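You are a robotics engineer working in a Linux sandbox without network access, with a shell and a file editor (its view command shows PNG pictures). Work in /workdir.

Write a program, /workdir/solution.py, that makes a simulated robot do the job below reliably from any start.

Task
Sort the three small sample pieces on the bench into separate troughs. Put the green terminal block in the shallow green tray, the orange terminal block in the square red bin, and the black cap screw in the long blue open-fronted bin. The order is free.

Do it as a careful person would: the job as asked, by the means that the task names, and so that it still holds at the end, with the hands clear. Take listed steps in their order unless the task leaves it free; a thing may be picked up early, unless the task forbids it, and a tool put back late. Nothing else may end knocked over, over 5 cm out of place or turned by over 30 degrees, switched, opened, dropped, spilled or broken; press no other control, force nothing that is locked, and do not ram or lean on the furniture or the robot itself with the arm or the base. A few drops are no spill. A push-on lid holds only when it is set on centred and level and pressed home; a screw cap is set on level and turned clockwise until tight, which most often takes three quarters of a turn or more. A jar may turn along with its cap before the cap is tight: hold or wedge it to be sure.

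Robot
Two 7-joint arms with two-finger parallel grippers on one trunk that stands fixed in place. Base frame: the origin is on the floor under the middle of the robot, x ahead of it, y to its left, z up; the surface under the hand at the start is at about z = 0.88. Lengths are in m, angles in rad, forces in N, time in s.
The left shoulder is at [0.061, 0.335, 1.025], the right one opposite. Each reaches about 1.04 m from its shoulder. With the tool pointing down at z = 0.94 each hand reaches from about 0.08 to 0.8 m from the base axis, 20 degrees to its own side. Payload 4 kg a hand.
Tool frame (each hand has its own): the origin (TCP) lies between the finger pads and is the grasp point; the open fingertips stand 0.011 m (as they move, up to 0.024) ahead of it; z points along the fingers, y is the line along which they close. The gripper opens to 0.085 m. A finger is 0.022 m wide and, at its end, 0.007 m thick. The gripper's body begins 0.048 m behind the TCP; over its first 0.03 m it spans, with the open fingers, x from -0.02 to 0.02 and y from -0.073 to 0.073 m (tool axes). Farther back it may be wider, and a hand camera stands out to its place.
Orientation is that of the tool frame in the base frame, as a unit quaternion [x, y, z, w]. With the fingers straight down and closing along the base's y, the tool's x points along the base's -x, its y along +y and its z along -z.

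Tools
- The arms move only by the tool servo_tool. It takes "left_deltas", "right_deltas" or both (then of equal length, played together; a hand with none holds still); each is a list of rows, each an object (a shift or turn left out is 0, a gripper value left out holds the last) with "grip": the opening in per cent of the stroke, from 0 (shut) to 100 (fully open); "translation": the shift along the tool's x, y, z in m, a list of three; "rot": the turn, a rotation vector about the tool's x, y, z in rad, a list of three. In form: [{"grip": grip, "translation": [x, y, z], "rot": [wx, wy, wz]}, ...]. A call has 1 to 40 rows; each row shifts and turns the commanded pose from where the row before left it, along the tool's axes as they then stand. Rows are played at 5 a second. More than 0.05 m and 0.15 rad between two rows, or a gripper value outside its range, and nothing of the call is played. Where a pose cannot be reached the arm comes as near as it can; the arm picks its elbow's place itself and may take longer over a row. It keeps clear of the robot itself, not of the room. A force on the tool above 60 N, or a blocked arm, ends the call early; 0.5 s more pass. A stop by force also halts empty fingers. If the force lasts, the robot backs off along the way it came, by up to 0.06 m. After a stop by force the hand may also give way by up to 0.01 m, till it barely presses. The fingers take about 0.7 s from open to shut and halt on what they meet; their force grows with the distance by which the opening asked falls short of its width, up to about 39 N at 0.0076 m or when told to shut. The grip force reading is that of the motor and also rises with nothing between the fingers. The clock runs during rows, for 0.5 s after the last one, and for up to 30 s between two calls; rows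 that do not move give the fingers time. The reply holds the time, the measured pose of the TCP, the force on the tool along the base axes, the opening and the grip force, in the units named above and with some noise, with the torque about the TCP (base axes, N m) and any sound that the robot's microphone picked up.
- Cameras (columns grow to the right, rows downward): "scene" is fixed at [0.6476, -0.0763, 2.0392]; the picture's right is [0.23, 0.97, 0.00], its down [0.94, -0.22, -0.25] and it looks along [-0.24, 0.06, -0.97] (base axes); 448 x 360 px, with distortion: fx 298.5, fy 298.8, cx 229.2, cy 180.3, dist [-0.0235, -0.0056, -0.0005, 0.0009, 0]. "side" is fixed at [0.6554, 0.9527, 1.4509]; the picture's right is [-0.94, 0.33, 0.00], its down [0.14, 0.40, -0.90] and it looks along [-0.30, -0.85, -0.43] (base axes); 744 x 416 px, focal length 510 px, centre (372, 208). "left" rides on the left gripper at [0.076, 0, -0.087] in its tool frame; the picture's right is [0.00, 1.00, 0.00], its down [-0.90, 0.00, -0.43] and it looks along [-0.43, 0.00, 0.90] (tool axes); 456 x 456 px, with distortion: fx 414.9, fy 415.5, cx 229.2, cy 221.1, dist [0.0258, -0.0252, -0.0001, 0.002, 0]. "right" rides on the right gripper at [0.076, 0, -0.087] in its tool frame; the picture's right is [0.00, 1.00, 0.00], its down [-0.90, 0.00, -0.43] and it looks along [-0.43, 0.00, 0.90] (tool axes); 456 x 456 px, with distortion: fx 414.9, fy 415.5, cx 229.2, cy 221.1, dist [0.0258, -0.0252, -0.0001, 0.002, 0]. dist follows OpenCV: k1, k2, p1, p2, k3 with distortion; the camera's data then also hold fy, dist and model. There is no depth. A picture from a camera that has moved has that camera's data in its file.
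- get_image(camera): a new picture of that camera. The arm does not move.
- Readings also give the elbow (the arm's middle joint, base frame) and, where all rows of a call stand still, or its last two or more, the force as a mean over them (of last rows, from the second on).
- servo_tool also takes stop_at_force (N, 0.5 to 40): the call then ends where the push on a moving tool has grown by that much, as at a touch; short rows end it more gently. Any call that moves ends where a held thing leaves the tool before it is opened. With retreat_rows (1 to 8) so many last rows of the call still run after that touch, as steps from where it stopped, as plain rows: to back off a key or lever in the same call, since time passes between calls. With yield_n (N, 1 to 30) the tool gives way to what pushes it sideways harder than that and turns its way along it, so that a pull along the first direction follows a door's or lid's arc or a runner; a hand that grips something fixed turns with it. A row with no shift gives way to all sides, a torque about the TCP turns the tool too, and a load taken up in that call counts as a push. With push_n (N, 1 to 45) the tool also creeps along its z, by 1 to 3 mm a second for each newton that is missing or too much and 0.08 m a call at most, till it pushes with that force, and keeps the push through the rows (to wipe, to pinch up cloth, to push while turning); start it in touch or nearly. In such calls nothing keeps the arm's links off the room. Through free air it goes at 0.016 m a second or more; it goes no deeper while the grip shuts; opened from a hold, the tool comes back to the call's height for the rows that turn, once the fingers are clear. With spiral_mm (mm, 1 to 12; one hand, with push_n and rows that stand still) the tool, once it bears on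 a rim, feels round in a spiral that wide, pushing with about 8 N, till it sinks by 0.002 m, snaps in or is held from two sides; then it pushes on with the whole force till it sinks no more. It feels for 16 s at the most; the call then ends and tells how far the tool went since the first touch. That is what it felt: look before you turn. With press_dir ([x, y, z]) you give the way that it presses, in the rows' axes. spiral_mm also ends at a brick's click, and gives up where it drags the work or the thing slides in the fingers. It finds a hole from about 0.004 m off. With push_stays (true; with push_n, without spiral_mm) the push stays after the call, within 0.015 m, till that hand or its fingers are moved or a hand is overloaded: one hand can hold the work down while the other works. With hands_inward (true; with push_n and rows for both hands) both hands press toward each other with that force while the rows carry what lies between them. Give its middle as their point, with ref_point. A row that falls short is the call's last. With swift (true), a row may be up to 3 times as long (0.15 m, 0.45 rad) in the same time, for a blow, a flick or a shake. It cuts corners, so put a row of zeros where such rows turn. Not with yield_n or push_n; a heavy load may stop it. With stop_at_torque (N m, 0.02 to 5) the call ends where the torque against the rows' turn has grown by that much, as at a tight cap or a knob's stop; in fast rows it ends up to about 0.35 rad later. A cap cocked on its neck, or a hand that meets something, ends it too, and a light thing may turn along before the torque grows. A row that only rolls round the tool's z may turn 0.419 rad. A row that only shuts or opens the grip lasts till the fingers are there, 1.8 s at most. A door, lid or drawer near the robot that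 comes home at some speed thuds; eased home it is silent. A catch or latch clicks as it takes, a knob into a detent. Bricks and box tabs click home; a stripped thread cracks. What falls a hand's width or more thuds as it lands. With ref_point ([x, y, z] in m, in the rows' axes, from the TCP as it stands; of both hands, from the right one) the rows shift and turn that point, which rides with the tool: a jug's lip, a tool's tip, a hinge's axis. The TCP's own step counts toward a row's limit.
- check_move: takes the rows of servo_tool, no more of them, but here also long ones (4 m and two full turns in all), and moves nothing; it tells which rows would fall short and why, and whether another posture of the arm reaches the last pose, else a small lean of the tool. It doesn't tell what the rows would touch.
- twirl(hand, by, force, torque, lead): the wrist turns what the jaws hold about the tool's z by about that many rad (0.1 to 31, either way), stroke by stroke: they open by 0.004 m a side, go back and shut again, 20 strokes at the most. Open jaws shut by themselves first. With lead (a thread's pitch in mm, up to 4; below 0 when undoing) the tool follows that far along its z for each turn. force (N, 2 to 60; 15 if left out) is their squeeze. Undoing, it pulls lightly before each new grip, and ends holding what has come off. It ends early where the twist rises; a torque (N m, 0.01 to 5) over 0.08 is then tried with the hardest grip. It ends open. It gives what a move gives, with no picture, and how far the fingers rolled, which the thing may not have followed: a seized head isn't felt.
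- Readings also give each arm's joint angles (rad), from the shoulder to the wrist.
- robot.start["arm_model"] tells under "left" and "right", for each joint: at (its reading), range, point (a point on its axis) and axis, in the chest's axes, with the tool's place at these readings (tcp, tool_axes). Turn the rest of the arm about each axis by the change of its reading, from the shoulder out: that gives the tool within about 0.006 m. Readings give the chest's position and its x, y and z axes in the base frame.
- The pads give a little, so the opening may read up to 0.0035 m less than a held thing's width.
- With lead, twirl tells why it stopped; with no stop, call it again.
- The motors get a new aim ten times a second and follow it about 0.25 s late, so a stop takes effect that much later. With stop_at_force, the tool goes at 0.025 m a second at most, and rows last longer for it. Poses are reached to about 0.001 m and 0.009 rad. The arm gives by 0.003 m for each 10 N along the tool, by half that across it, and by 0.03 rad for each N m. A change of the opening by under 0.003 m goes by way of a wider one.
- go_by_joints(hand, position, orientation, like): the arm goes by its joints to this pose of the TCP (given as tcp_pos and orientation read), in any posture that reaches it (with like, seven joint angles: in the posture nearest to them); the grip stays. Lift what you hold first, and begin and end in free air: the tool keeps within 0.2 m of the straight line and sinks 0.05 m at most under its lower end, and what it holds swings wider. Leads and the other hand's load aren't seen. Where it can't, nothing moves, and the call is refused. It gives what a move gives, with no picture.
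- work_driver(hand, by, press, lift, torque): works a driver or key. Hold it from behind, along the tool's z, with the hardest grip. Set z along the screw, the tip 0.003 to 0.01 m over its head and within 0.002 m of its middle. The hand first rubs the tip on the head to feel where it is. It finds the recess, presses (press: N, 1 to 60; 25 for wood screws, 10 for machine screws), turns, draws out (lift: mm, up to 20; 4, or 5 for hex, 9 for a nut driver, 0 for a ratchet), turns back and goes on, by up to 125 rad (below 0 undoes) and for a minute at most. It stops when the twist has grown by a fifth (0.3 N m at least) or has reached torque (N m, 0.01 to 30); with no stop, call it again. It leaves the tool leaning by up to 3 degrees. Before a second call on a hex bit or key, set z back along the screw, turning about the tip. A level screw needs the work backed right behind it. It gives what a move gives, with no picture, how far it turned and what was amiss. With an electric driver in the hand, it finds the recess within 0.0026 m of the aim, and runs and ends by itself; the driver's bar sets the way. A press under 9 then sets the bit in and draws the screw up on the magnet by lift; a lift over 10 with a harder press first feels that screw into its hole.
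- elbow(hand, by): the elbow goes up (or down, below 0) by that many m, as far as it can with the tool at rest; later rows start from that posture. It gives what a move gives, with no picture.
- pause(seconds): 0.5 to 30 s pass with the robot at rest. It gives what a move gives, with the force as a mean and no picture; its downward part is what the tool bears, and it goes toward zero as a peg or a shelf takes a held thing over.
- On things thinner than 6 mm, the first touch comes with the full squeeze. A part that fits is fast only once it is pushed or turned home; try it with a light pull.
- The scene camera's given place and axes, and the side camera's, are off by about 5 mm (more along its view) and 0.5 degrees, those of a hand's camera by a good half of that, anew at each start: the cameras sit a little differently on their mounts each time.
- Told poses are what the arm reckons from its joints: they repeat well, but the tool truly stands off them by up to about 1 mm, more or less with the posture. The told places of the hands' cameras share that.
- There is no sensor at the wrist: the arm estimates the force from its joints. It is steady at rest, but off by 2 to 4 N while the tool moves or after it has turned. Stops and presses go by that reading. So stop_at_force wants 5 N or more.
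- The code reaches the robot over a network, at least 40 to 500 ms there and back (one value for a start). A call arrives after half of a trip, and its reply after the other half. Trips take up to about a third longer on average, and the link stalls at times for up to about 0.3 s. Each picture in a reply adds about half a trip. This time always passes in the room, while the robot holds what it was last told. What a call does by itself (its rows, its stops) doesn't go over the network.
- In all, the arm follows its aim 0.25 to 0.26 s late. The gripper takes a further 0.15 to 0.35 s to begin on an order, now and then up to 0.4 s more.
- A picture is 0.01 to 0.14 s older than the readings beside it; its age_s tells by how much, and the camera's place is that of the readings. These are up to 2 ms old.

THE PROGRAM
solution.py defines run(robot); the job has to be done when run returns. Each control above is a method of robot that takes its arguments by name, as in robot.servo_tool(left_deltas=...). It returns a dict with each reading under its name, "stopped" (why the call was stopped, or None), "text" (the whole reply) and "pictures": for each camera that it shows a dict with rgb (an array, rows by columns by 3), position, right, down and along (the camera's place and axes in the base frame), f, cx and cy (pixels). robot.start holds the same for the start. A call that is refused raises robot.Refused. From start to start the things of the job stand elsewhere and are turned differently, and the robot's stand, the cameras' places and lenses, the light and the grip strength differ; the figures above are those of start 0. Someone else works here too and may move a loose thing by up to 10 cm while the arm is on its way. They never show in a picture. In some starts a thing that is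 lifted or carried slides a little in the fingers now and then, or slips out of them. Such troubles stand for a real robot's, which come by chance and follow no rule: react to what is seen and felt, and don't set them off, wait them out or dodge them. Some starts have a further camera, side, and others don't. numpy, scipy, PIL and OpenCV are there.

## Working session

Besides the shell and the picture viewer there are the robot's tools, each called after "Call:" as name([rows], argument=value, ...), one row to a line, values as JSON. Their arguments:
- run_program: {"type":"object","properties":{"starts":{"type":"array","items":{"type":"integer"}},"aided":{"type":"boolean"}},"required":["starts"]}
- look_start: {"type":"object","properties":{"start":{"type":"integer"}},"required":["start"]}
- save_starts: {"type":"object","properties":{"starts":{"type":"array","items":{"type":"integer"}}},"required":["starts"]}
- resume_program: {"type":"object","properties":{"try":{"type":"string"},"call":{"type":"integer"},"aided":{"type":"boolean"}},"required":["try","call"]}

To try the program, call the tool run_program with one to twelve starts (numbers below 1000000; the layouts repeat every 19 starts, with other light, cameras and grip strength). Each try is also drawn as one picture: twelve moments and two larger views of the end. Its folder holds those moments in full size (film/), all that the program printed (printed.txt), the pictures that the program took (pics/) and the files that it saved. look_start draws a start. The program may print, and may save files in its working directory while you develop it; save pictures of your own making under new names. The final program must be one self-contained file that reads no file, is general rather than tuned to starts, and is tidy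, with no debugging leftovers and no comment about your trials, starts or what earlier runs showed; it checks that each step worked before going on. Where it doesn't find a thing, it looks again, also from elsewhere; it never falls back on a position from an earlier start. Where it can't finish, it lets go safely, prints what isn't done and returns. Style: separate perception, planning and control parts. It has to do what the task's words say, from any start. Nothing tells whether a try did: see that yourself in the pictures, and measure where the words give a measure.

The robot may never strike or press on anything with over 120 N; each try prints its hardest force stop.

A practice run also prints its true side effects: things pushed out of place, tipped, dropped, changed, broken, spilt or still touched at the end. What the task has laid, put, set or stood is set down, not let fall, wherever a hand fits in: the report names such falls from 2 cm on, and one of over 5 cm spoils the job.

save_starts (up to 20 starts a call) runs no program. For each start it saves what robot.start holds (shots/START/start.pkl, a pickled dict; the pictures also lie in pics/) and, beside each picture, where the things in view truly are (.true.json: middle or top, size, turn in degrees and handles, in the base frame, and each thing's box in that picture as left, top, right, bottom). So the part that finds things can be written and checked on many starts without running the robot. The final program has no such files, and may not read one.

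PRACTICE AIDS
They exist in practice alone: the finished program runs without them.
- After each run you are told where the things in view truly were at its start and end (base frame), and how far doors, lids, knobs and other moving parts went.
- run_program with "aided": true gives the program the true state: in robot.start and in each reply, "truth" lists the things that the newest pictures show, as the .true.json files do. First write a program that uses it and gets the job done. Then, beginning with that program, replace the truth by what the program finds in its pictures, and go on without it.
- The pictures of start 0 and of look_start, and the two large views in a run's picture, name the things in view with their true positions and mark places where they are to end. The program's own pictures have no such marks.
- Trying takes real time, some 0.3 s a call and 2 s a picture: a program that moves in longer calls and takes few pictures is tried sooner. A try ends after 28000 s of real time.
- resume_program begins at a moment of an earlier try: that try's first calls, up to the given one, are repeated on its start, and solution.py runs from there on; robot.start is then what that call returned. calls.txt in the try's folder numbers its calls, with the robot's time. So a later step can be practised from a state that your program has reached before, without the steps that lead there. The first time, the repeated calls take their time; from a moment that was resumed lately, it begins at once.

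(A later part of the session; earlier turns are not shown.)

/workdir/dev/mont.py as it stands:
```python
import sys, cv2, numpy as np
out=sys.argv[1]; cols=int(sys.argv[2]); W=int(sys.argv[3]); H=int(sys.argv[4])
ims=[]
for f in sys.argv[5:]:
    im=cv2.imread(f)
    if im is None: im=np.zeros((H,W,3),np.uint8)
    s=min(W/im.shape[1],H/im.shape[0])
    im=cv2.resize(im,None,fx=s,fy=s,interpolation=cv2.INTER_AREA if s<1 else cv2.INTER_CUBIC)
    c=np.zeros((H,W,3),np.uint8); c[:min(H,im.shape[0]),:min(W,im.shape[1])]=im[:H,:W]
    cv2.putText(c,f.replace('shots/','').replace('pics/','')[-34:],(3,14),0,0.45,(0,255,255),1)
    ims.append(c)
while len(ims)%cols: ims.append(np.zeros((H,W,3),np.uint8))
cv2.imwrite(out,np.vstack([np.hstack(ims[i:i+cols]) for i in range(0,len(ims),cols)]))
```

View /workdir/view/a.png

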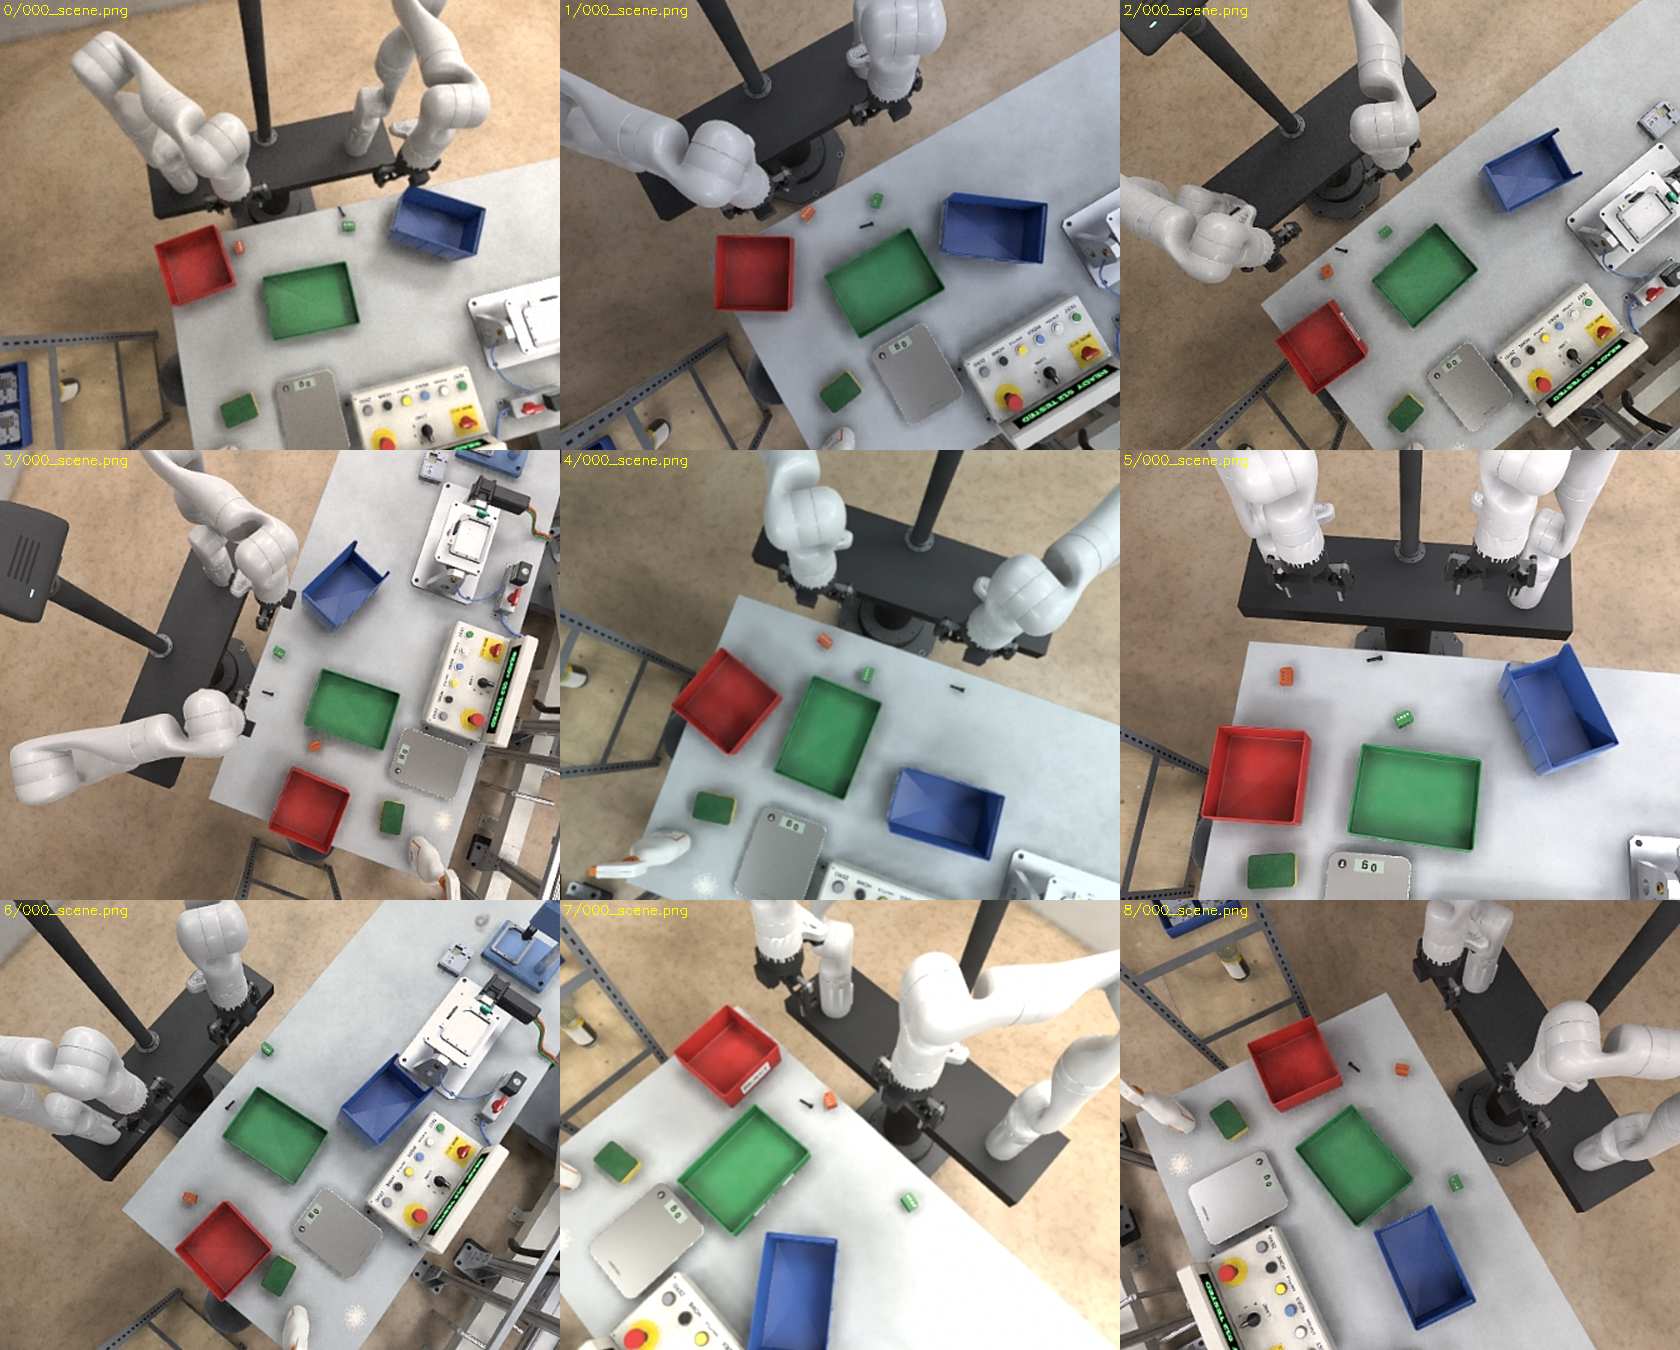

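View /workdir/view/b.png

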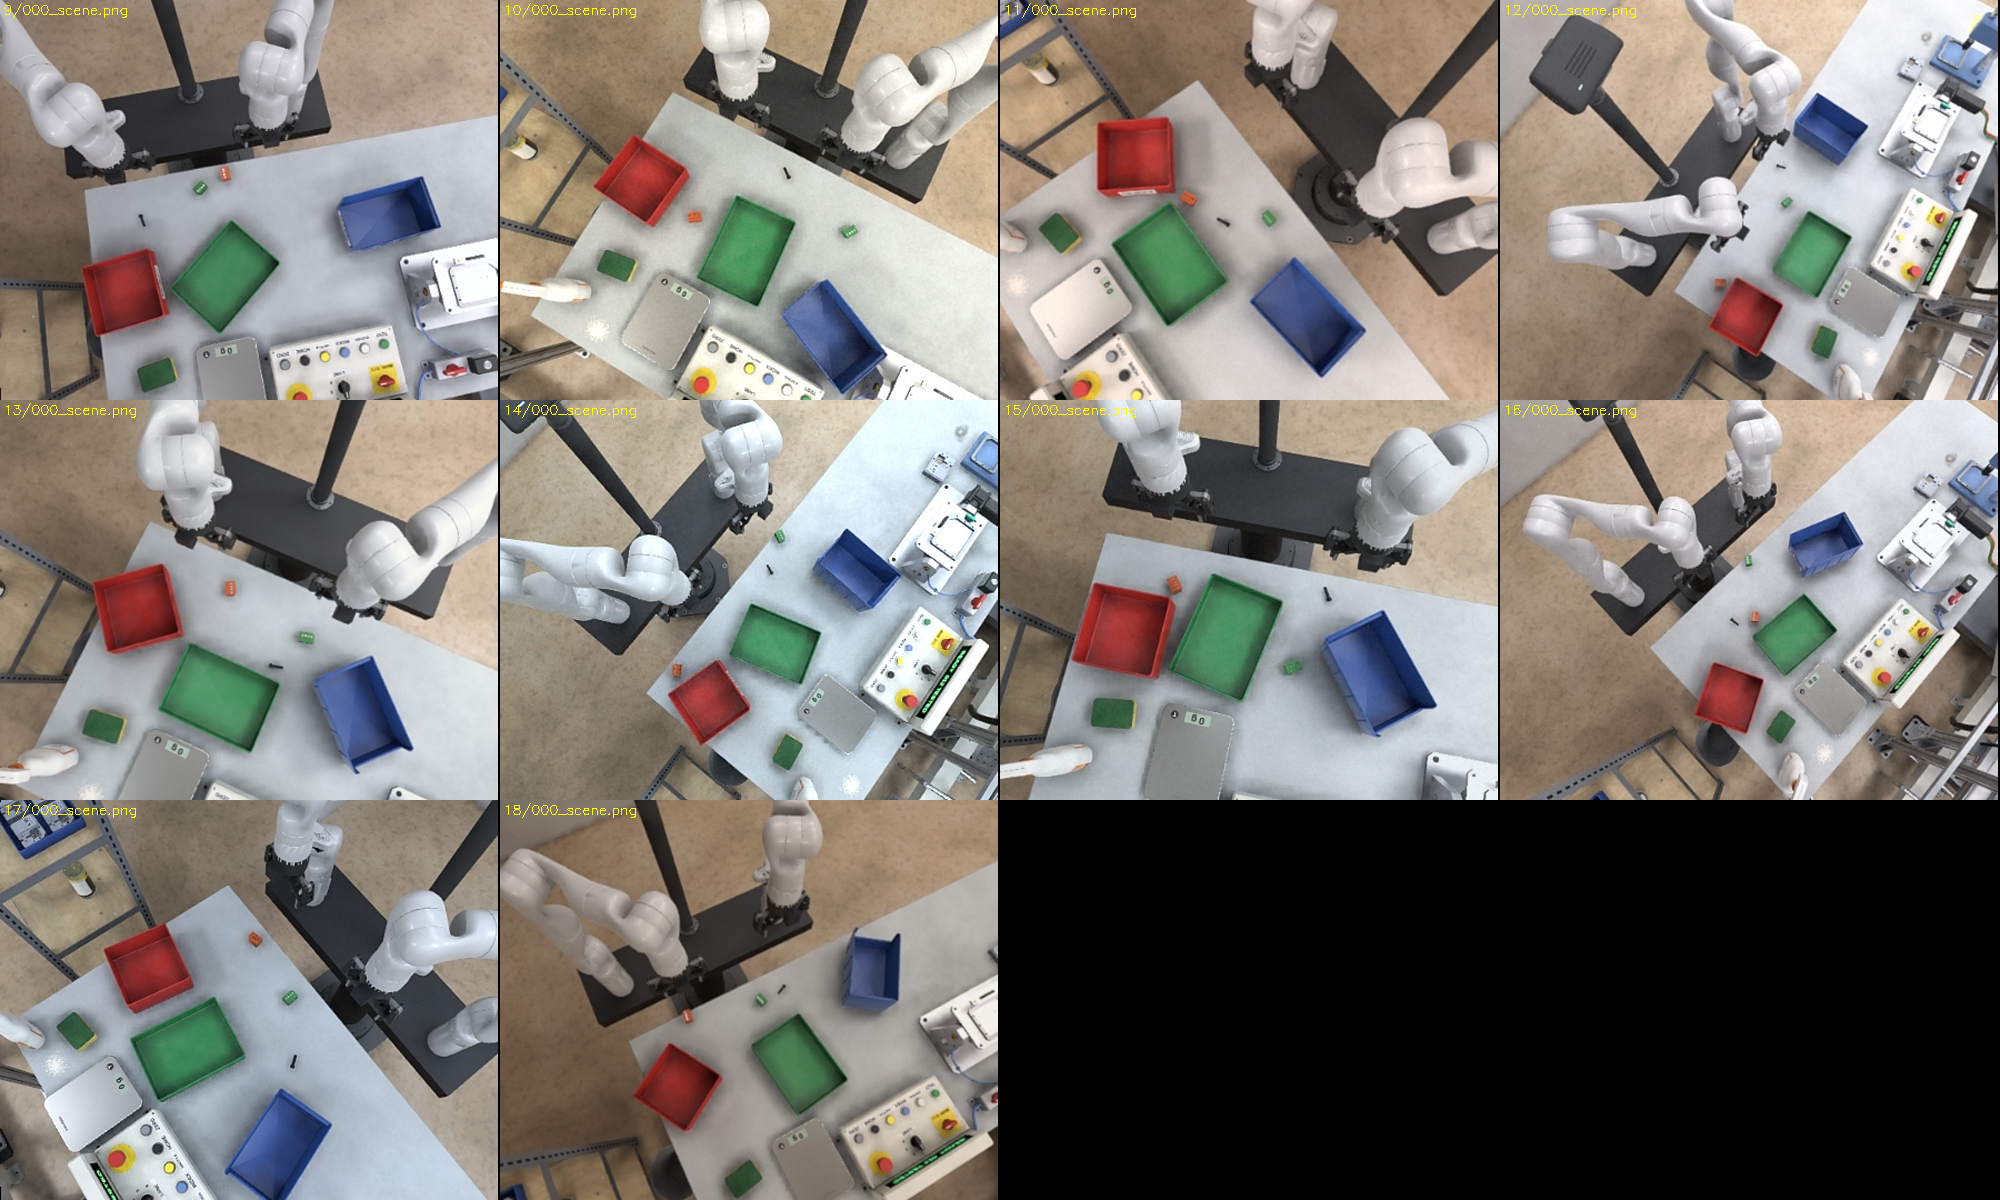

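```bash
cd /workdir; python3 dev/mont.py view/a.png 4 456 456 $(for i in 1 2 3 4 5 6; do echo shots/$i/pics/000_right.png shots/$i/pics/000_left.png; done)
python3 dev/mont.py view/b.png 3 660 370 $(for i in 1 2 3 5 6 7 8 9 10 11 14 15; do echo shots/$i/pics/000_side.png; done)
```

```text
(no output)
```

View /workdir/view/a.png

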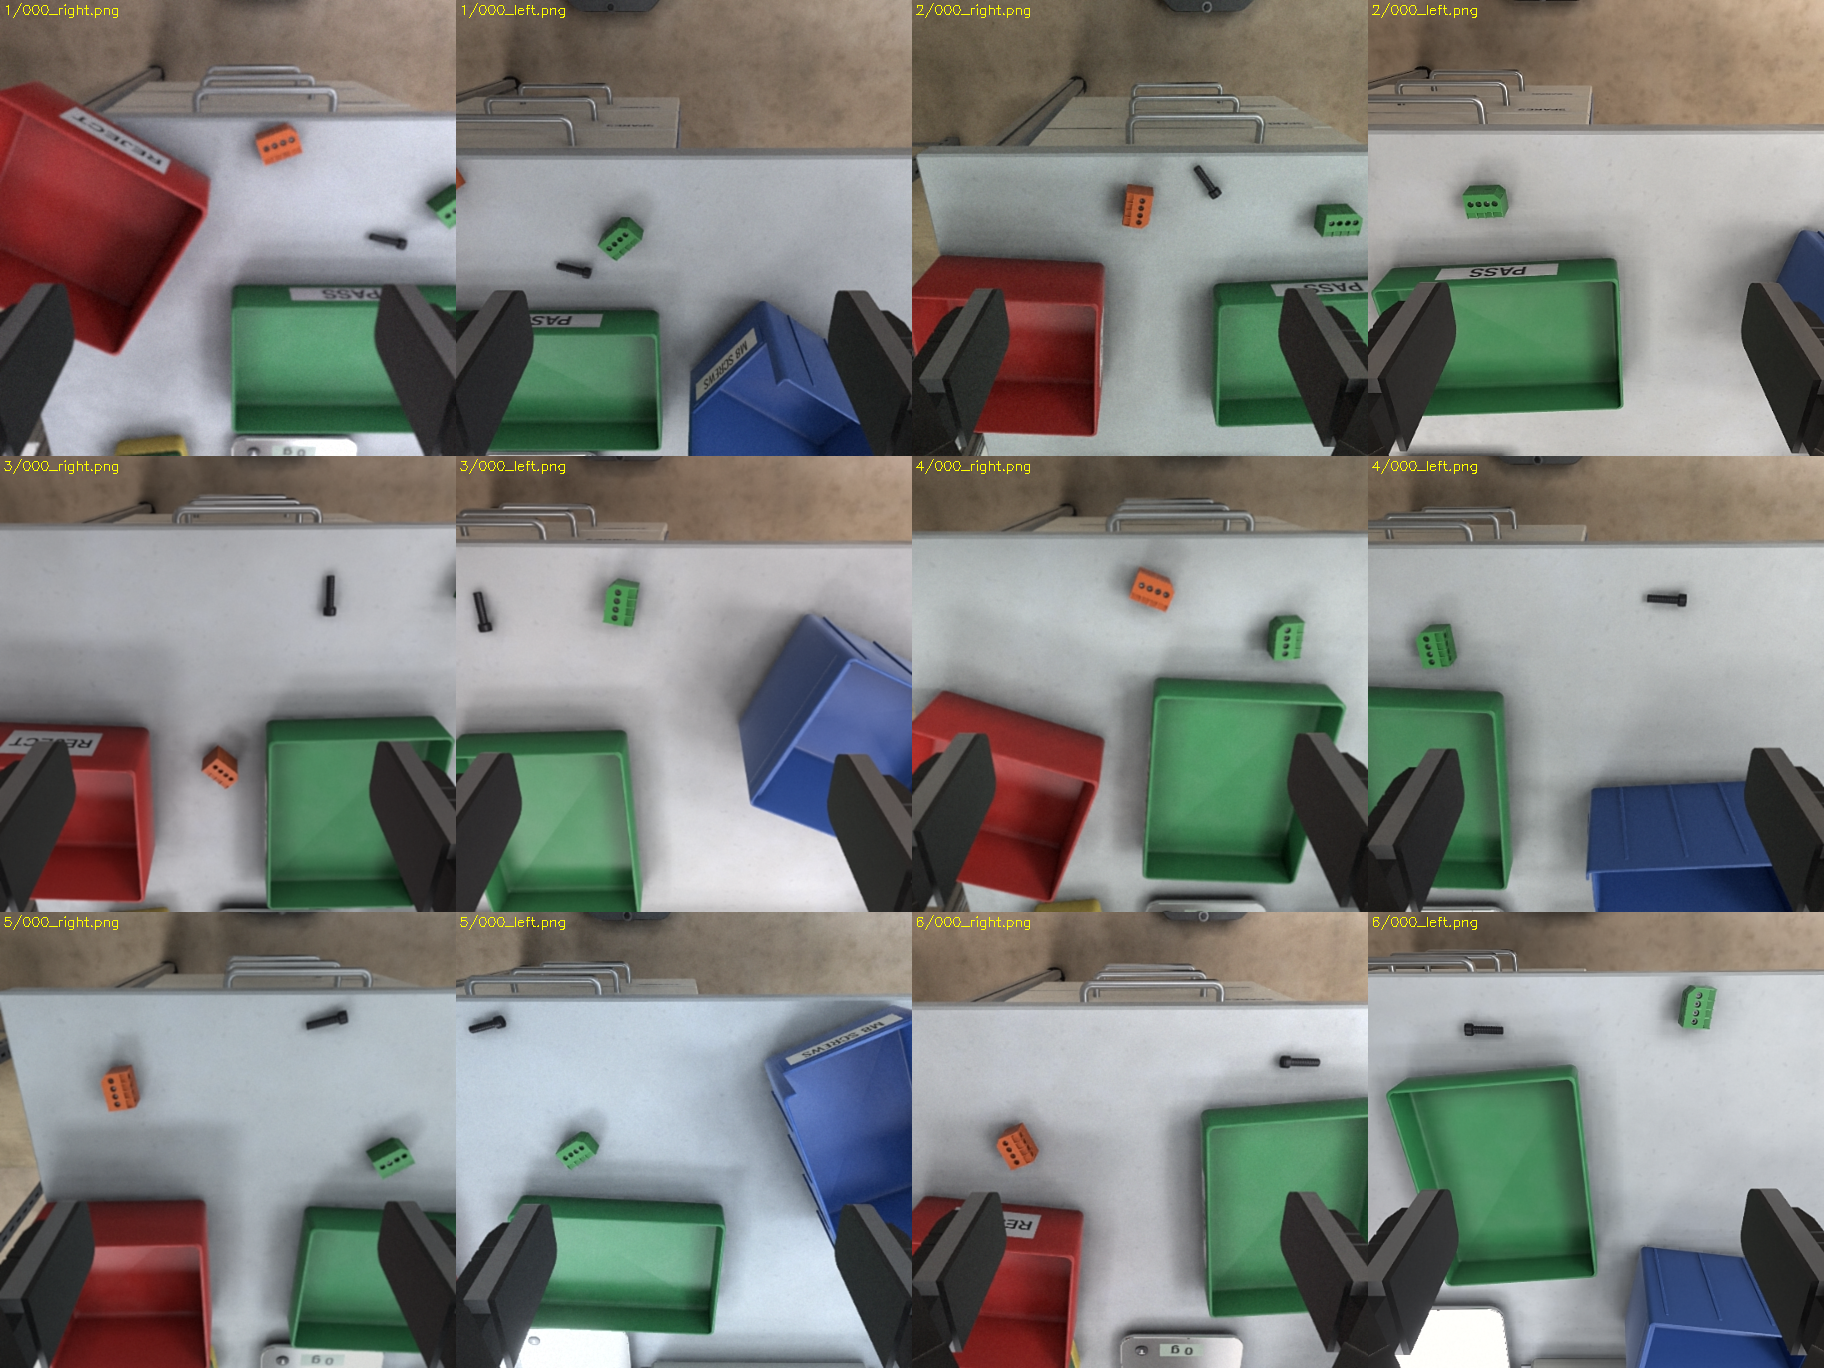

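View /workdir/view/b.png

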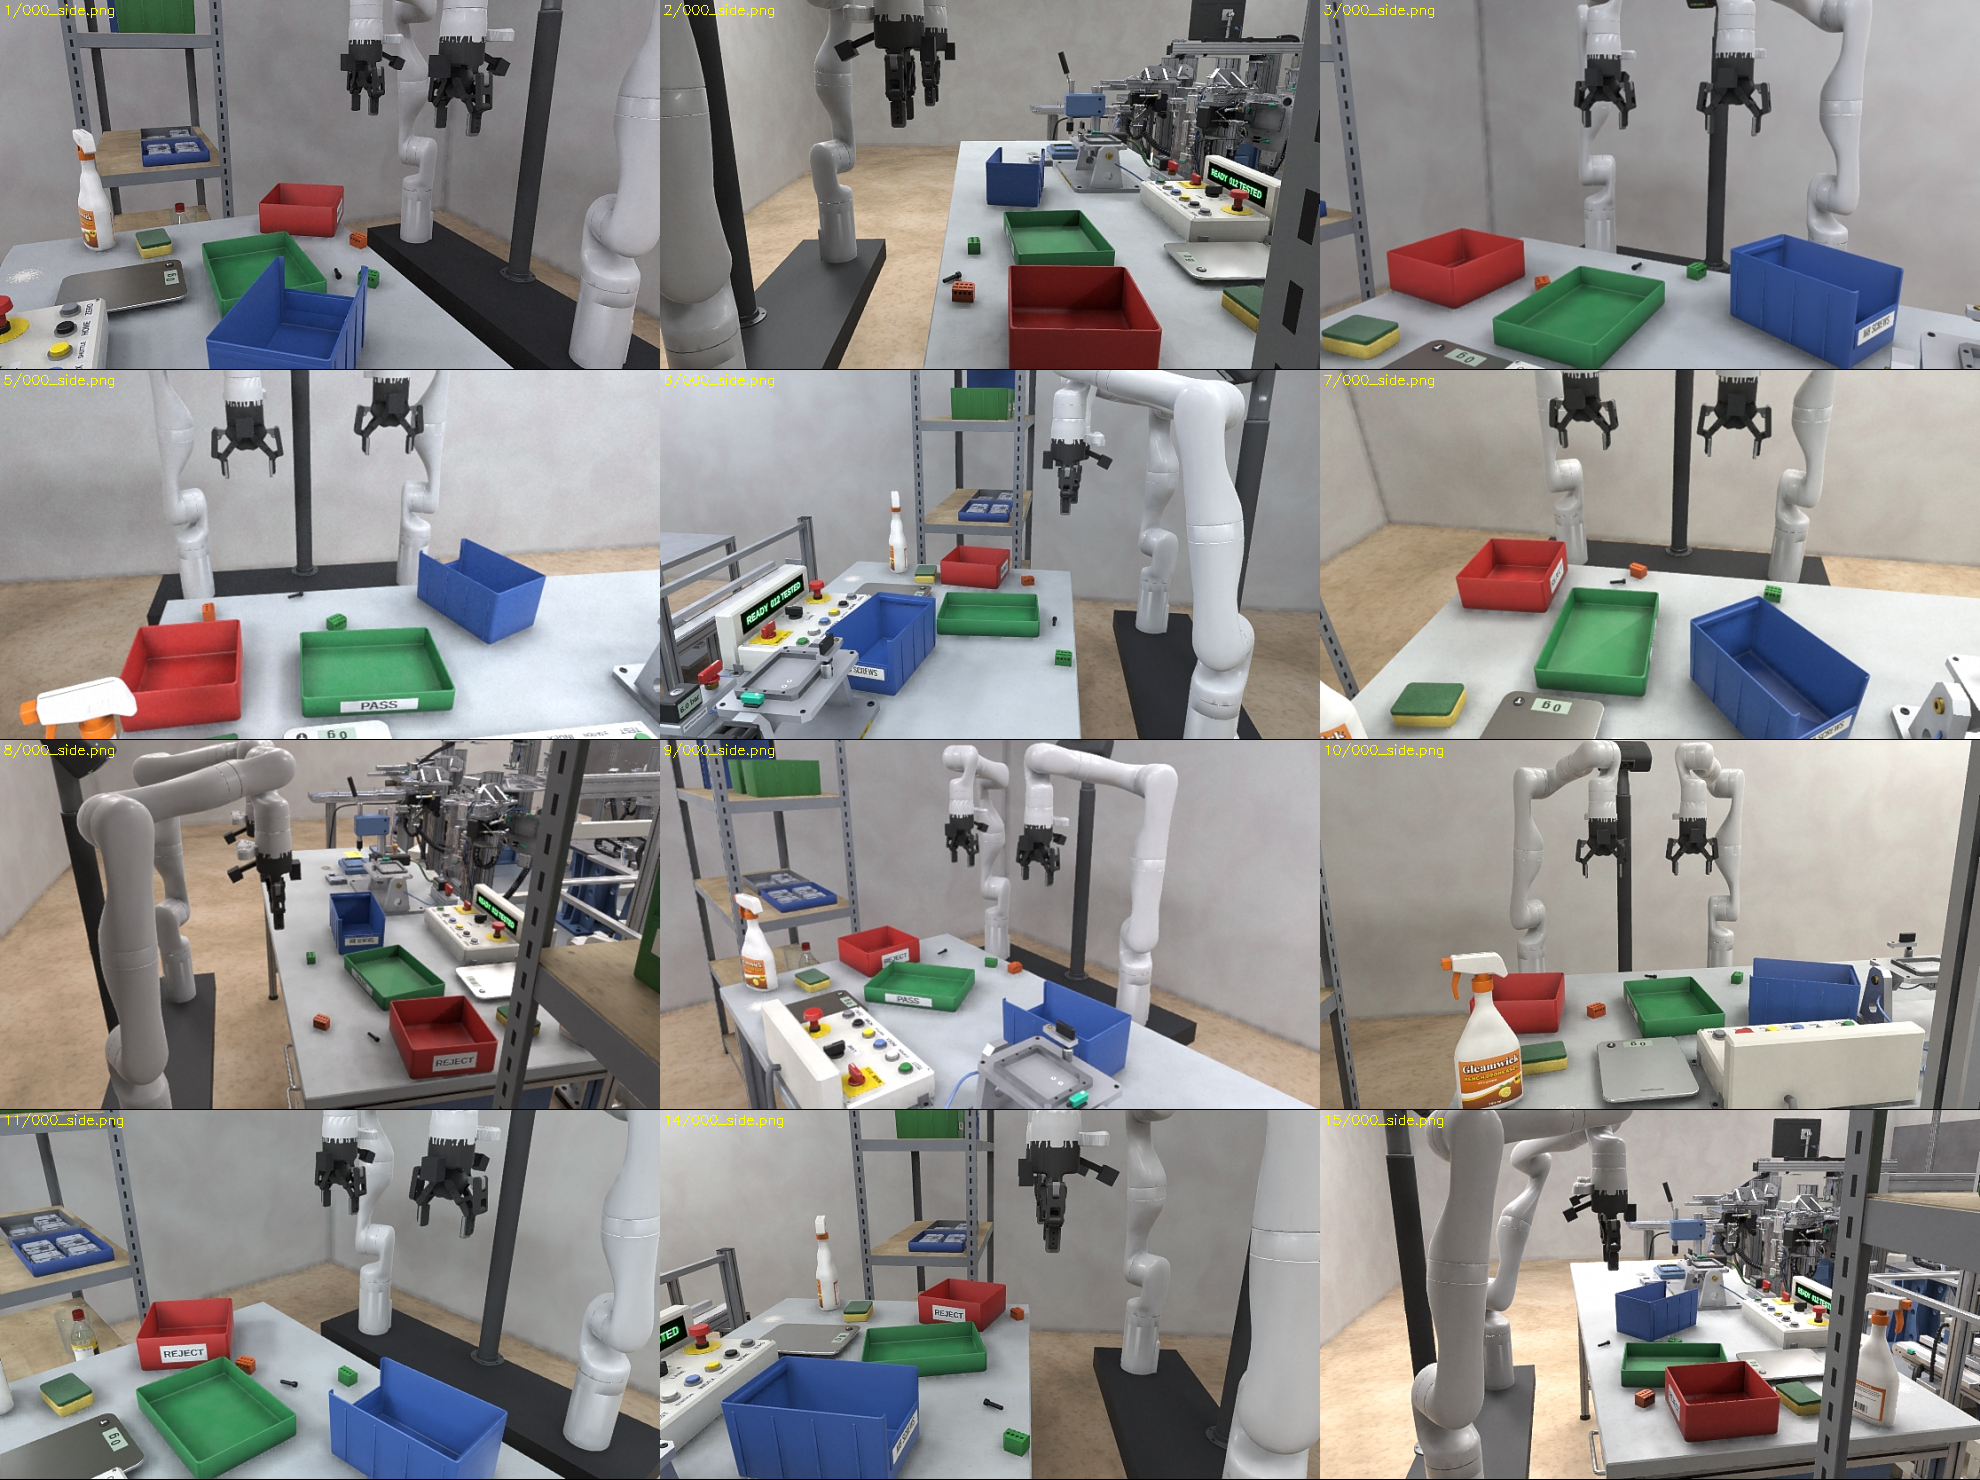

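```bash
cd /workdir; cat > dev/crop.py <<'E'
import sys, cv2, numpy as np
# out size file:x0,y0,x1,y1 ...
out=sys.argv[1]; cols=int(sys.argv[2]); S=int(sys.argv[3]); ims=[]
for a in sys.argv[4:]:
    f,b=a.split(':'); x0,y0,x1,y1=map(int,b.split(','))
    im=cv2.imread(f)[max(y0,0):y1,max(x0,0):x1]; s=S/max(im.shape[:2])
    im=cv2.resize(im,None,fx=s,fy=s,interpolation=cv2.INTER_CUBIC)
    c=np.zeros((S,S,3),np.uint8); c[:min(S,im.shape[0]),:min(S,im.shape[1])]=im[:S,:S]; ims.append(c)
while len(ims)%cols: ims.append(np.zeros((S,S,3),np.uint8))
cv2.imwrite(out,np.vstack([np.hstack(ims[i:i+cols]) for i in range(0,len(ims),cols)]))
E
python3 dev/crop.py view/a.png 3 560 shots/14/pics/000_side.png:370,0,540,170 shots/3/pics/000_side.png:390,10,540,160 shots/2/pics/000_side.png:180,0,350,170 shots/3/pics/000_side.png:450,230,680,416 shots/1/pics/000_left.png:90,200,200,300 shots/4/pics/000_right.png:200,90,410,220
```

```text
(no output)
```

View /workdir/view/a.png

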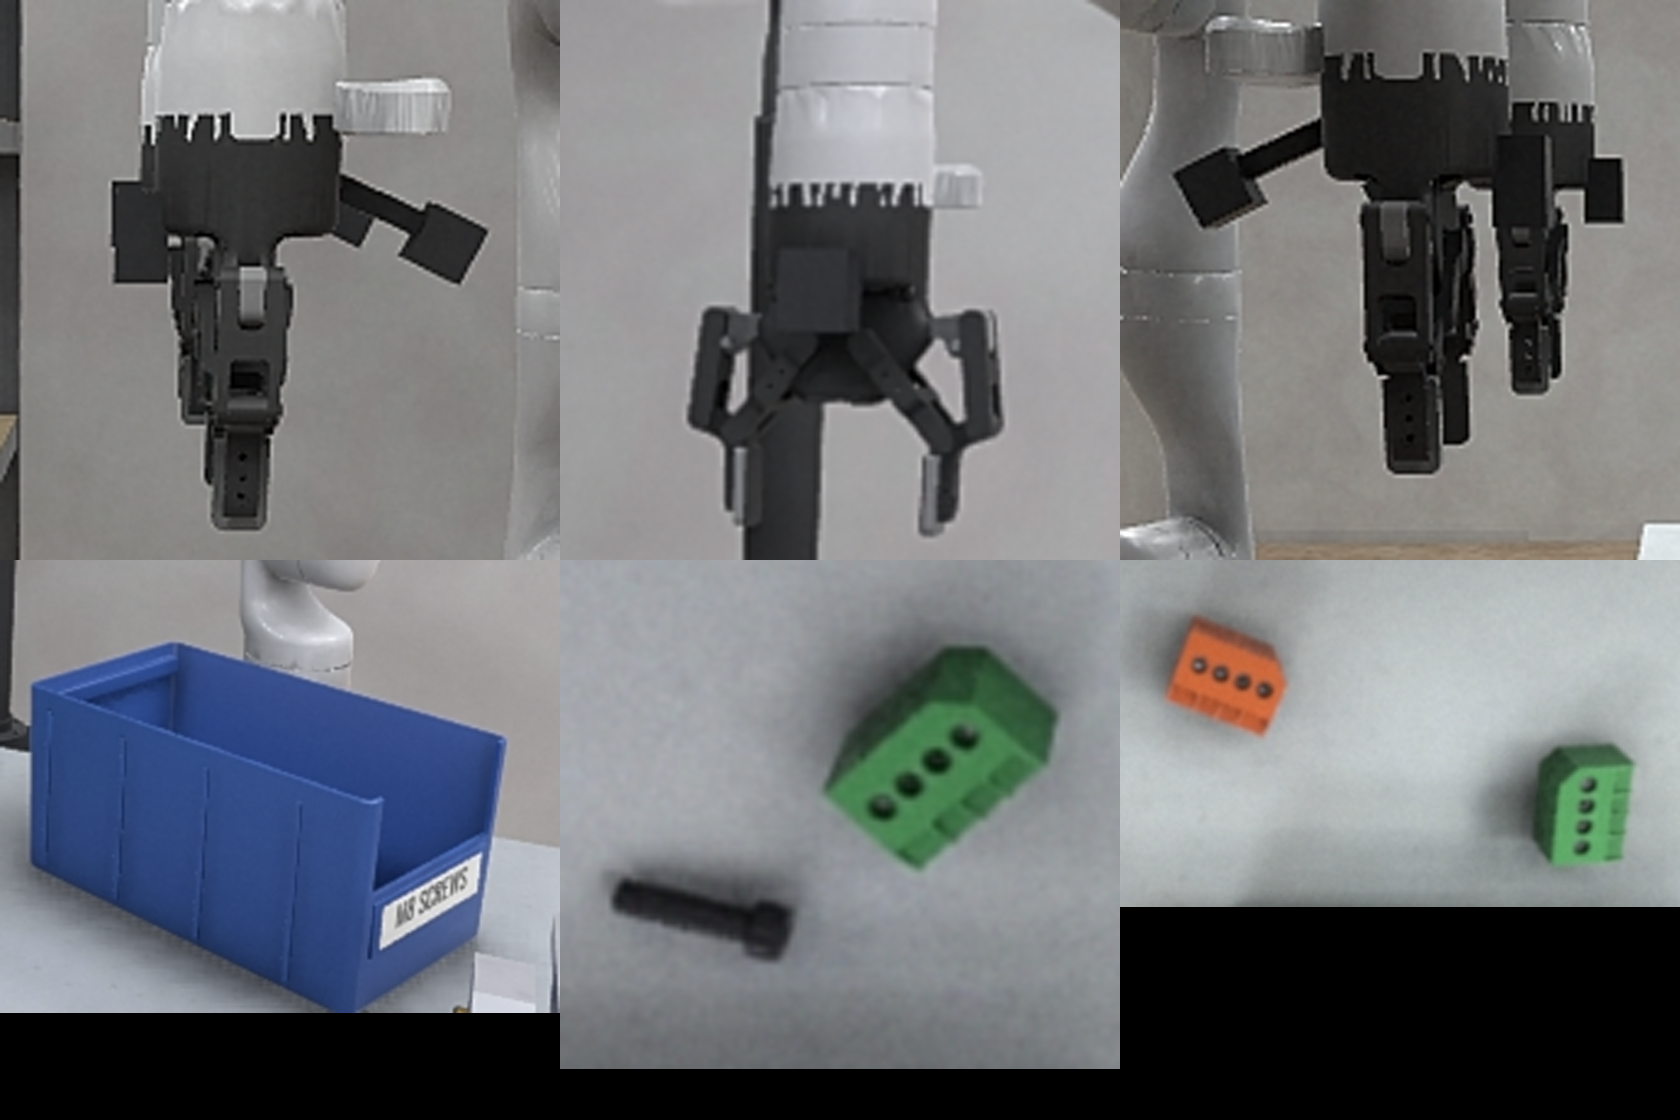

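```bash
cd /workdir; cat > solution.py <<'E'
import numpy as np, pickle, time
from scipy.spatial.transform import Rotation as Rot
DOWN=np.diag([-1.,1,-1])
def Rz(a): return Rot.from_rotvec([0,0,a]).as_matrix()
def run(robot):
    st={'r':robot.start}
    def show(tag,r):
        st['r']=r if 'left_tcp_pos' in r else st['r']
        print('---',tag,[k for k in r.keys()],list(r.get('pictures',{}).keys()),r.get('stopped'))
        print(r['text'])
    def rows(side,p,yaw,grip=None,step=0.04):
        p0=np.array(st['r'][side+'_tcp_pos']); R0=Rot.from_quat(st['r'][side+'_orientation']).as_matrix()
        R1=Rz(yaw)@DOWN; rv=Rot.from_matrix(R1@R0.T).as_rotvec()
        n=int(max(np.ceil(np.linalg.norm(p-p0)/step),np.ceil(np.linalg.norm(rv)/0.13),1))
        out=[];R=R0
        for i in range(n):
            d={'translation':(R.T@(p-p0)/n).tolist(),'rot':(R.T@rv/n).tolist()}
            if grip is not None:d['grip']=grip
            out.append(d); R=Rot.from_rotvec(rv/n).as_matrix()@R
        return out
    def go(side,p,yaw,grip=None,step=0.04,**k):
        r=robot.servo_tool(**{side+'_deltas':rows(side,np.array(p),yaw,grip,step)},**k); show(f'go {side} {p} {yaw}',r); return r
    print(robot.start.get('truth'))
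    r=robot.check_move(left_deltas=rows('left',np.array([0.6,-0.25,0.95]),0)); print(r)
    r=robot.check_move(left_deltas=rows('left',np.array([0.4,0.2,1.1]),0)); print(r)
    r=robot.check_move(left_deltas=rows('left',np.array([0.4,0.3,1.1]),-1.0)); print(r)
    go('right',[0.25,-0.42,1.2],-0.6)
    r=robot.get_image(camera='scene'); show('img',r)
    go('left',[0.42,0.1,1.05],1.57)
    robot.get_image(camera='left')
    go('left',[0.45,0.1,1.0],1.57,grip=10)
    robot.get_image(camera='left'); robot.get_image(camera='side')
    go('left',[0.45,0.09,0.92],1.57,grip=10)
    go('left',[0.45,0.09,0.89],1.57,grip=10,step=0.003,stop_at_force=6)
    robot.get_image(camera='left'); robot.get_image(camera='side')
    show('pause',robot.pause(seconds=0.5))
    go('left',[0.45,0.09,1.1],1.57,grip=50)
    robot.get_image(camera='left')
E
```

```text
(no output)
```

Call:
run_program(starts=[0], aided=true)

```text
start 0: the program ran to its end; ended at 18 s after 17 calls; force stops 0; side effects: none; picture: runs/002_start0/film.png
truly, at the start (base frame, m): terminal block middle [0.395, 0.183, 0.893], turned 80.0 degrees; green pass tray middle [0.593, 0.007, 0.902], turned -92.0 degrees; terminal block middle [0.384, -0.168, 0.893], turned 2.0 degrees; red reject bin middle [0.416, -0.305, 0.92], turned -82.0 degrees; cap screw middle [0.341, 0.175, 0.886], turned 13.0 degrees; screw bin middle [0.461, 0.427, 0.942], turned -32.0 degrees
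truly, at the end (base frame, m): terminal block middle [0.395, 0.183, 0.893], turned 80.0 degrees; green pass tray middle [0.593, 0.007, 0.902], turned -92.0 degrees; terminal block middle [0.384, -0.168, 0.893], turned 2.0 degrees; red reject bin middle [0.416, -0.305, 0.92], turned -82.0 degrees; cap screw middle [0.341, 0.175, 0.886], turned 13.0 degrees; screw bin middle [0.461, 0.427, 0.942], turned -32.0 degrees
truly, parts that move: top drawer slides from 0 (shut) to 420 (open) mm: 0 at the start, 0 to 0 on the way, 0 at the end; parts scale tare button slides from 0 (shut) to 2 (open) mm: -0 at the start, -0 to -0 on the way, -0 at the end; middle drawer slides from 0 (shut) to 420 (open) mm: 0 at the start, 0 to 0 on the way, 0 at the end
, 'text', 'clock', 'left_tcp_pos', 'left_orientation', 'left_wrist_force', 'left_mean force', 'left_ft_torque', 'left_width', 'left_gripper_force', 'left_joint angles', 'left_elbow', 'right_tcp_pos', 'right_orientation', 'right_wrist_force', 'right_mean force', 'right_ft_torque', 'right_width', 'right_gripper_force', 'right_joint angles', 'right_elbow', 'chest position', 'chest axes', 'truth', 'pictures'] [] None
clock: 15.3
left_tcp_pos: [0.4506, 0.0893, 0.9044]
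left_orientation: [0.707, -0.707, -0.001, 0.002]
left_wrist_force: [-0.7, -0.5, 3.4]
left_mean force: [-0.65, -0.53, 3.45]
left_ft_torque: [0.1, -0.26, 0.15]
left_width: 0.0084
left_gripper_force: 0.0
left_joint angles: [0.52, 0.501, -0.038, 1.682, 0.017, 0.962, 1.005]
left_elbow: [0.238, 0.2341, 1.3938]
right_tcp_pos: [0.2494, -0.4201, 1.2004]
right_orientation: [0.296, 0.955, 0.001, 0.0]
right_wrist_force: [1.3, 1.0, -2.2]
right_mean force: [0.93, 0.77, -1.5]
right_ft_torque: [-0.28, 0.07, -0.18]
right_width: 0.0853
right_gripper_force: 0.1
right_joint angles: [0.229, -0.279, 0.431, 1.571, 0.117, 1.824, 2.759]
right_elbow: [-0.0489, -0.362, 1.43]
chest position: [-0.0, -0.0, 1.0247]
chest axes: [[1.0, 0.0, 0.0], [0.0, 1.0, 0.0], [0.0, 0.0, 1.0]]
--- go left [0.45, 0.09, 1.1] 1.57 ['stopped', 'text', 'clock', 'left_tcp_pos', 'left_orientation', 'left_wrist_force', 'left_ft_torque', 'left_width', 'left_gripper_force', 'left_joint angles', 'left_elbow', 'right_tcp_pos', 'right_orientation', 'right_wrist_force', 'right_ft_torque', 'right_width', 'right_gripper_force', 'right_joint angles', 'right_elbow', "left joints allow a turn about the tool's z of", 'chest position', 'chest axes', 'truth', 'pictures'] [] None
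clock: 17.1
left_tcp_pos: [0.4482, 0.0907, 1.0996]
left_orientation: [-0.707, 0.707, -0.004, 0.002]
left_wrist_force: [-1.5, -0.4, 0.9]
left_ft_torque: [-0.01, -0.15, -0.02]
left_width: 0.0424
left_gripper_force: 0.1
left_joint angles: [0.511, 0.339, -0.061, 1.272, 0.023, 1.522, 1.002]
left_elbow: [0.1842, 0.266, 1.422]
right_tcp_pos: [0.2494, -0.4201, 1.2004]
right_orientation: [0.296, 0.955, 0.001, 0.0]
right_wrist_force: [-0.3, 1.8, -1.6]
right_ft_torque: [-0.4, -0.16, -0.2]
right_width: 0.0853
right_gripper_force: 0.2
right_joint angles: [0.229, -0.279, 0.431, 1.571, 0.117, 1.824, 2.759]
right_elbow: [-0.0489, -0.362, 1.43]
left joints allow a turn about the tool's z of: [2.269, -4.363]
chest position: [-0.0, -0.0, 1.0247]
chest axes: [[1.0, 0.0, 0.0], [0.0, 1.0, 0.0], [0.0, 0.0, 1.0]]
```

```bash
cd /workdir; ls runs/002_start0 runs/002_start0/pics; cat runs/002_start0/calls.txt | cut -c1-200; grep -v -E "^right_|^chest|left_elbow|ft_torque" runs/002_start0/printed.txt | sed -e "s/\['stopped'.*'pictures'\]//" | cut -c1-600 | head -90
```

```text
runs/002_start0:
calls.txt
film
film.png
pics
printed.txt
solution.py

runs/002_start0/pics:
000_left.json
000_left.png
000_right.json
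000_right.png
000_scene.json
000_scene.png
000_side.json
000_side.png
005_scene.json
005_scene.png
007_left.json
007_left.png
010_left.json
010_left.png
011_side.json
011_side.png
014_left.json
014_left.png
015_side.json
015_side.png
019_left.json
019_left.png
1 0.2 s check_move
2 0.4 s check_move
3 0.7 s check_move
4 3.1 s servo_tool
5 3.4 s get_image
6 6.9 s servo_tool
7 7.2 s get_image
8 8.9 s servo_tool
9 9.2 s get_image
10 9.6 s get_image
11 11.0 s servo_tool
12 13.3 s servo_tool
13 13.5 s get_image
14 13.9 s get_image
15 15.3 s pause
16 17.1 s servo_tool
17 17.4 s get_image
[{'name': 'terminal block', 'centre': [0.395, 0.183, 0.893], 'size': [0.037, 0.027, 0.026], 'yaw': 80.0, 'tilt': 0, 'foot_top_z': [0.88, 0.906]}, {'name': 'green pass tray', 'centre': [0.593, 0.007, 0.902], 'size': [0.26, 0.19, 0.045], 'yaw': -92.0, 'tilt': 0, 'foot_top_z': [0.88, 0.925]}, {'name': 'terminal block', 'centre': [0.384, -0.168, 0.893], 'size': [0.037, 0.027, 0.026], 'yaw': 2.0, 'tilt': 0, 'foot_top_z': [0.88, 0.906]}, {'name': 'red reject bin', 'centre': [0.416, -0.305, 0.92], 'size': [0.19, 0.19, 0.08], 'yaw': -82.0, 'tilt': 0, 'foot_top_z': [0.88, 0.96]}, {'name': 'cap screw', 
{'stopped': None, 'text': 'left hand would fall short: row 13, 14, 15, 16 (row 13: joint 4 at its end (1 is at the shoulder); short by 0.021 m and 0.0 rad; no clear posture reaches the last pose from here; it does with the tool turned by [-0.367, -0.367, 0.0] rad about the base axes)', 'left hand would fall short': 'row 13, 14, 15, 16 (row 13: joint 4 at its end (1 is at the shoulder); short by 0.021 m and 0.0 rad; no clear posture reaches the last pose from here; it does with the tool turned by [-0.367, -0.367, 0.0] rad about the base axes)', 'truth': [{'name': 'terminal block', 'centre': [0.
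{'stopped': None, 'text': 'every row is in reach', 'every row is in reach': '', 'truth': [{'name': 'terminal block', 'centre': [0.395, 0.183, 0.893], 'size': [0.037, 0.027, 0.026], 'yaw': 80.0, 'tilt': 0, 'foot_top_z': [0.88, 0.906]}, {'name': 'green pass tray', 'centre': [0.593, 0.007, 0.902], 'size': [0.26, 0.19, 0.045], 'yaw': -92.0, 'tilt': 0, 'foot_top_z': [0.88, 0.925]}, {'name': 'terminal block', 'centre': [0.384, -0.168, 0.893], 'size': [0.037, 0.027, 0.026], 'yaw': 2.0, 'tilt': 0, 'foot_top_z': [0.88, 0.906]}, {'name': 'red reject bin', 'centre': [0.416, -0.305, 0.92], 'size': [0.19, 
{'stopped': None, 'text': 'every row is in reach', 'every row is in reach': '', 'truth': [{'name': 'terminal block', 'centre': [0.395, 0.183, 0.893], 'size': [0.037, 0.027, 0.026], 'yaw': 80.0, 'tilt': 0, 'foot_top_z': [0.88, 0.906]}, {'name': 'green pass tray', 'centre': [0.593, 0.007, 0.902], 'size': [0.26, 0.19, 0.045], 'yaw': -92.0, 'tilt': 0, 'foot_top_z': [0.88, 0.925]}, {'name': 'terminal block', 'centre': [0.384, -0.168, 0.893], 'size': [0.037, 0.027, 0.026], 'yaw': 2.0, 'tilt': 0, 'foot_top_z': [0.88, 0.906]}, {'name': 'red reject bin', 'centre': [0.416, -0.305, 0.92], 'size': [0.19, 
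clock: 3.1
left_tcp_pos: [0.3754, 0.2652, 1.1962]
left_orientation: [0.001, 1.0, 0.0, 0.0]
left_wrist_force: [-0.4, 0.0, -0.2]
left_width: 0.0853
left_gripper_force: 0.1
left_joint angles: [0.168, 0.033, -0.033, 1.346, 0.0, 1.763, 2.943]
right joints allow a turn about the tool's z of: [6.283, -1.047]
--- img  ['scene'] None
taken
clock: 6.9
left_tcp_pos: [0.4207, 0.0995, 1.0497]
left_orientation: [0.708, -0.707, 0.001, 0.001]
left_wrist_force: [-1.3, -2.7, 0.7]
left_width: 0.0853
left_gripper_force: 0.0
left_joint angles: [0.52, 0.293, -0.061, 1.497, 0.017, 1.349, 0.986]
left joints allow a turn about the tool's z of: [2.269, -5.061]
clock: 8.9
left_tcp_pos: [0.4493, 0.1005, 1.0005]
left_orientation: [-0.706, 0.708, 0.002, 0.002]
left_wrist_force: [0.7, 2.4, -1.1]
left_width: 0.0084
left_gripper_force: 0.1
left_joint angles: [0.494, 0.384, -0.056, 1.529, 0.028, 1.232, 1.016]
left joints allow a turn about the tool's z of: [2.967, -5.061]
clock: 11.0
left_tcp_pos: [0.4502, 0.0896, 0.9204]
left_orientation: [0.707, -0.707, -0.001, 0.002]
left_wrist_force: [-0.7, 0.3, -1.1]
left_width: 0.0084
left_gripper_force: 0.1
left_joint angles: [0.503, 0.48, -0.066, 1.656, 0.031, 1.009, 0.993]
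left joints allow a turn about the tool's z of: [2.967, -5.061]
clock: 13.3
left_tcp_pos: [0.4505, 0.0893, 0.9044]
left_orientation: [0.707, -0.707, -0.001, 0.002]
left_wrist_force: [-0.3, -0.9, 3.9]
left_width: 0.0084
left_gripper_force: 0.1
left_joint angles: [0.52, 0.501, -0.038, 1.682, 0.019, 0.962, 1.005]
left joints allow a turn about the tool's z of: [2.967, -5.061]
stopped in row 7 (left hand): the force on the tool changed by as much as was asked; the commanded pose now lies on the row's line, as far along as the tool got
clock: 15.3
left_tcp_pos: [0.4506, 0.0893, 0.9044]
left_orientation: [0.707, -0.707, -0.001, 0.002]
left_wrist_force: [-0.7, -0.5, 3.4]
left_mean force: [-0.65, -0.53, 3.45]
left_width: 0.0084
left_gripper_force: 0.0
left_joint angles: [0.52, 0.501, -0.038, 1.682, 0.017, 0.962, 1.005]
clock: 17.1
left_tcp_pos: [0.4482, 0.0907, 1.0996]
left_orientation: [-0.707, 0.707, -0.004, 0.002]
left_wrist_force: [-1.5, -0.4, 0.9]
left_width: 0.0424
left_gripper_force: 0.1
left_joint angles: [0.511, 0.339, -0.061, 1.272, 0.023, 1.522, 1.002]
left joints allow a turn about the tool's z of: [2.269, -4.363]
```

```bash
cd /workdir; P=runs/002_start0/pics; python3 dev/mont.py view/a.png 3 560 456 $P/005_scene.png $P/007_left.png $P/010_left.png $P/014_left.png $P/015_side.png $P/019_left.png
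```

```text
(no output)
```

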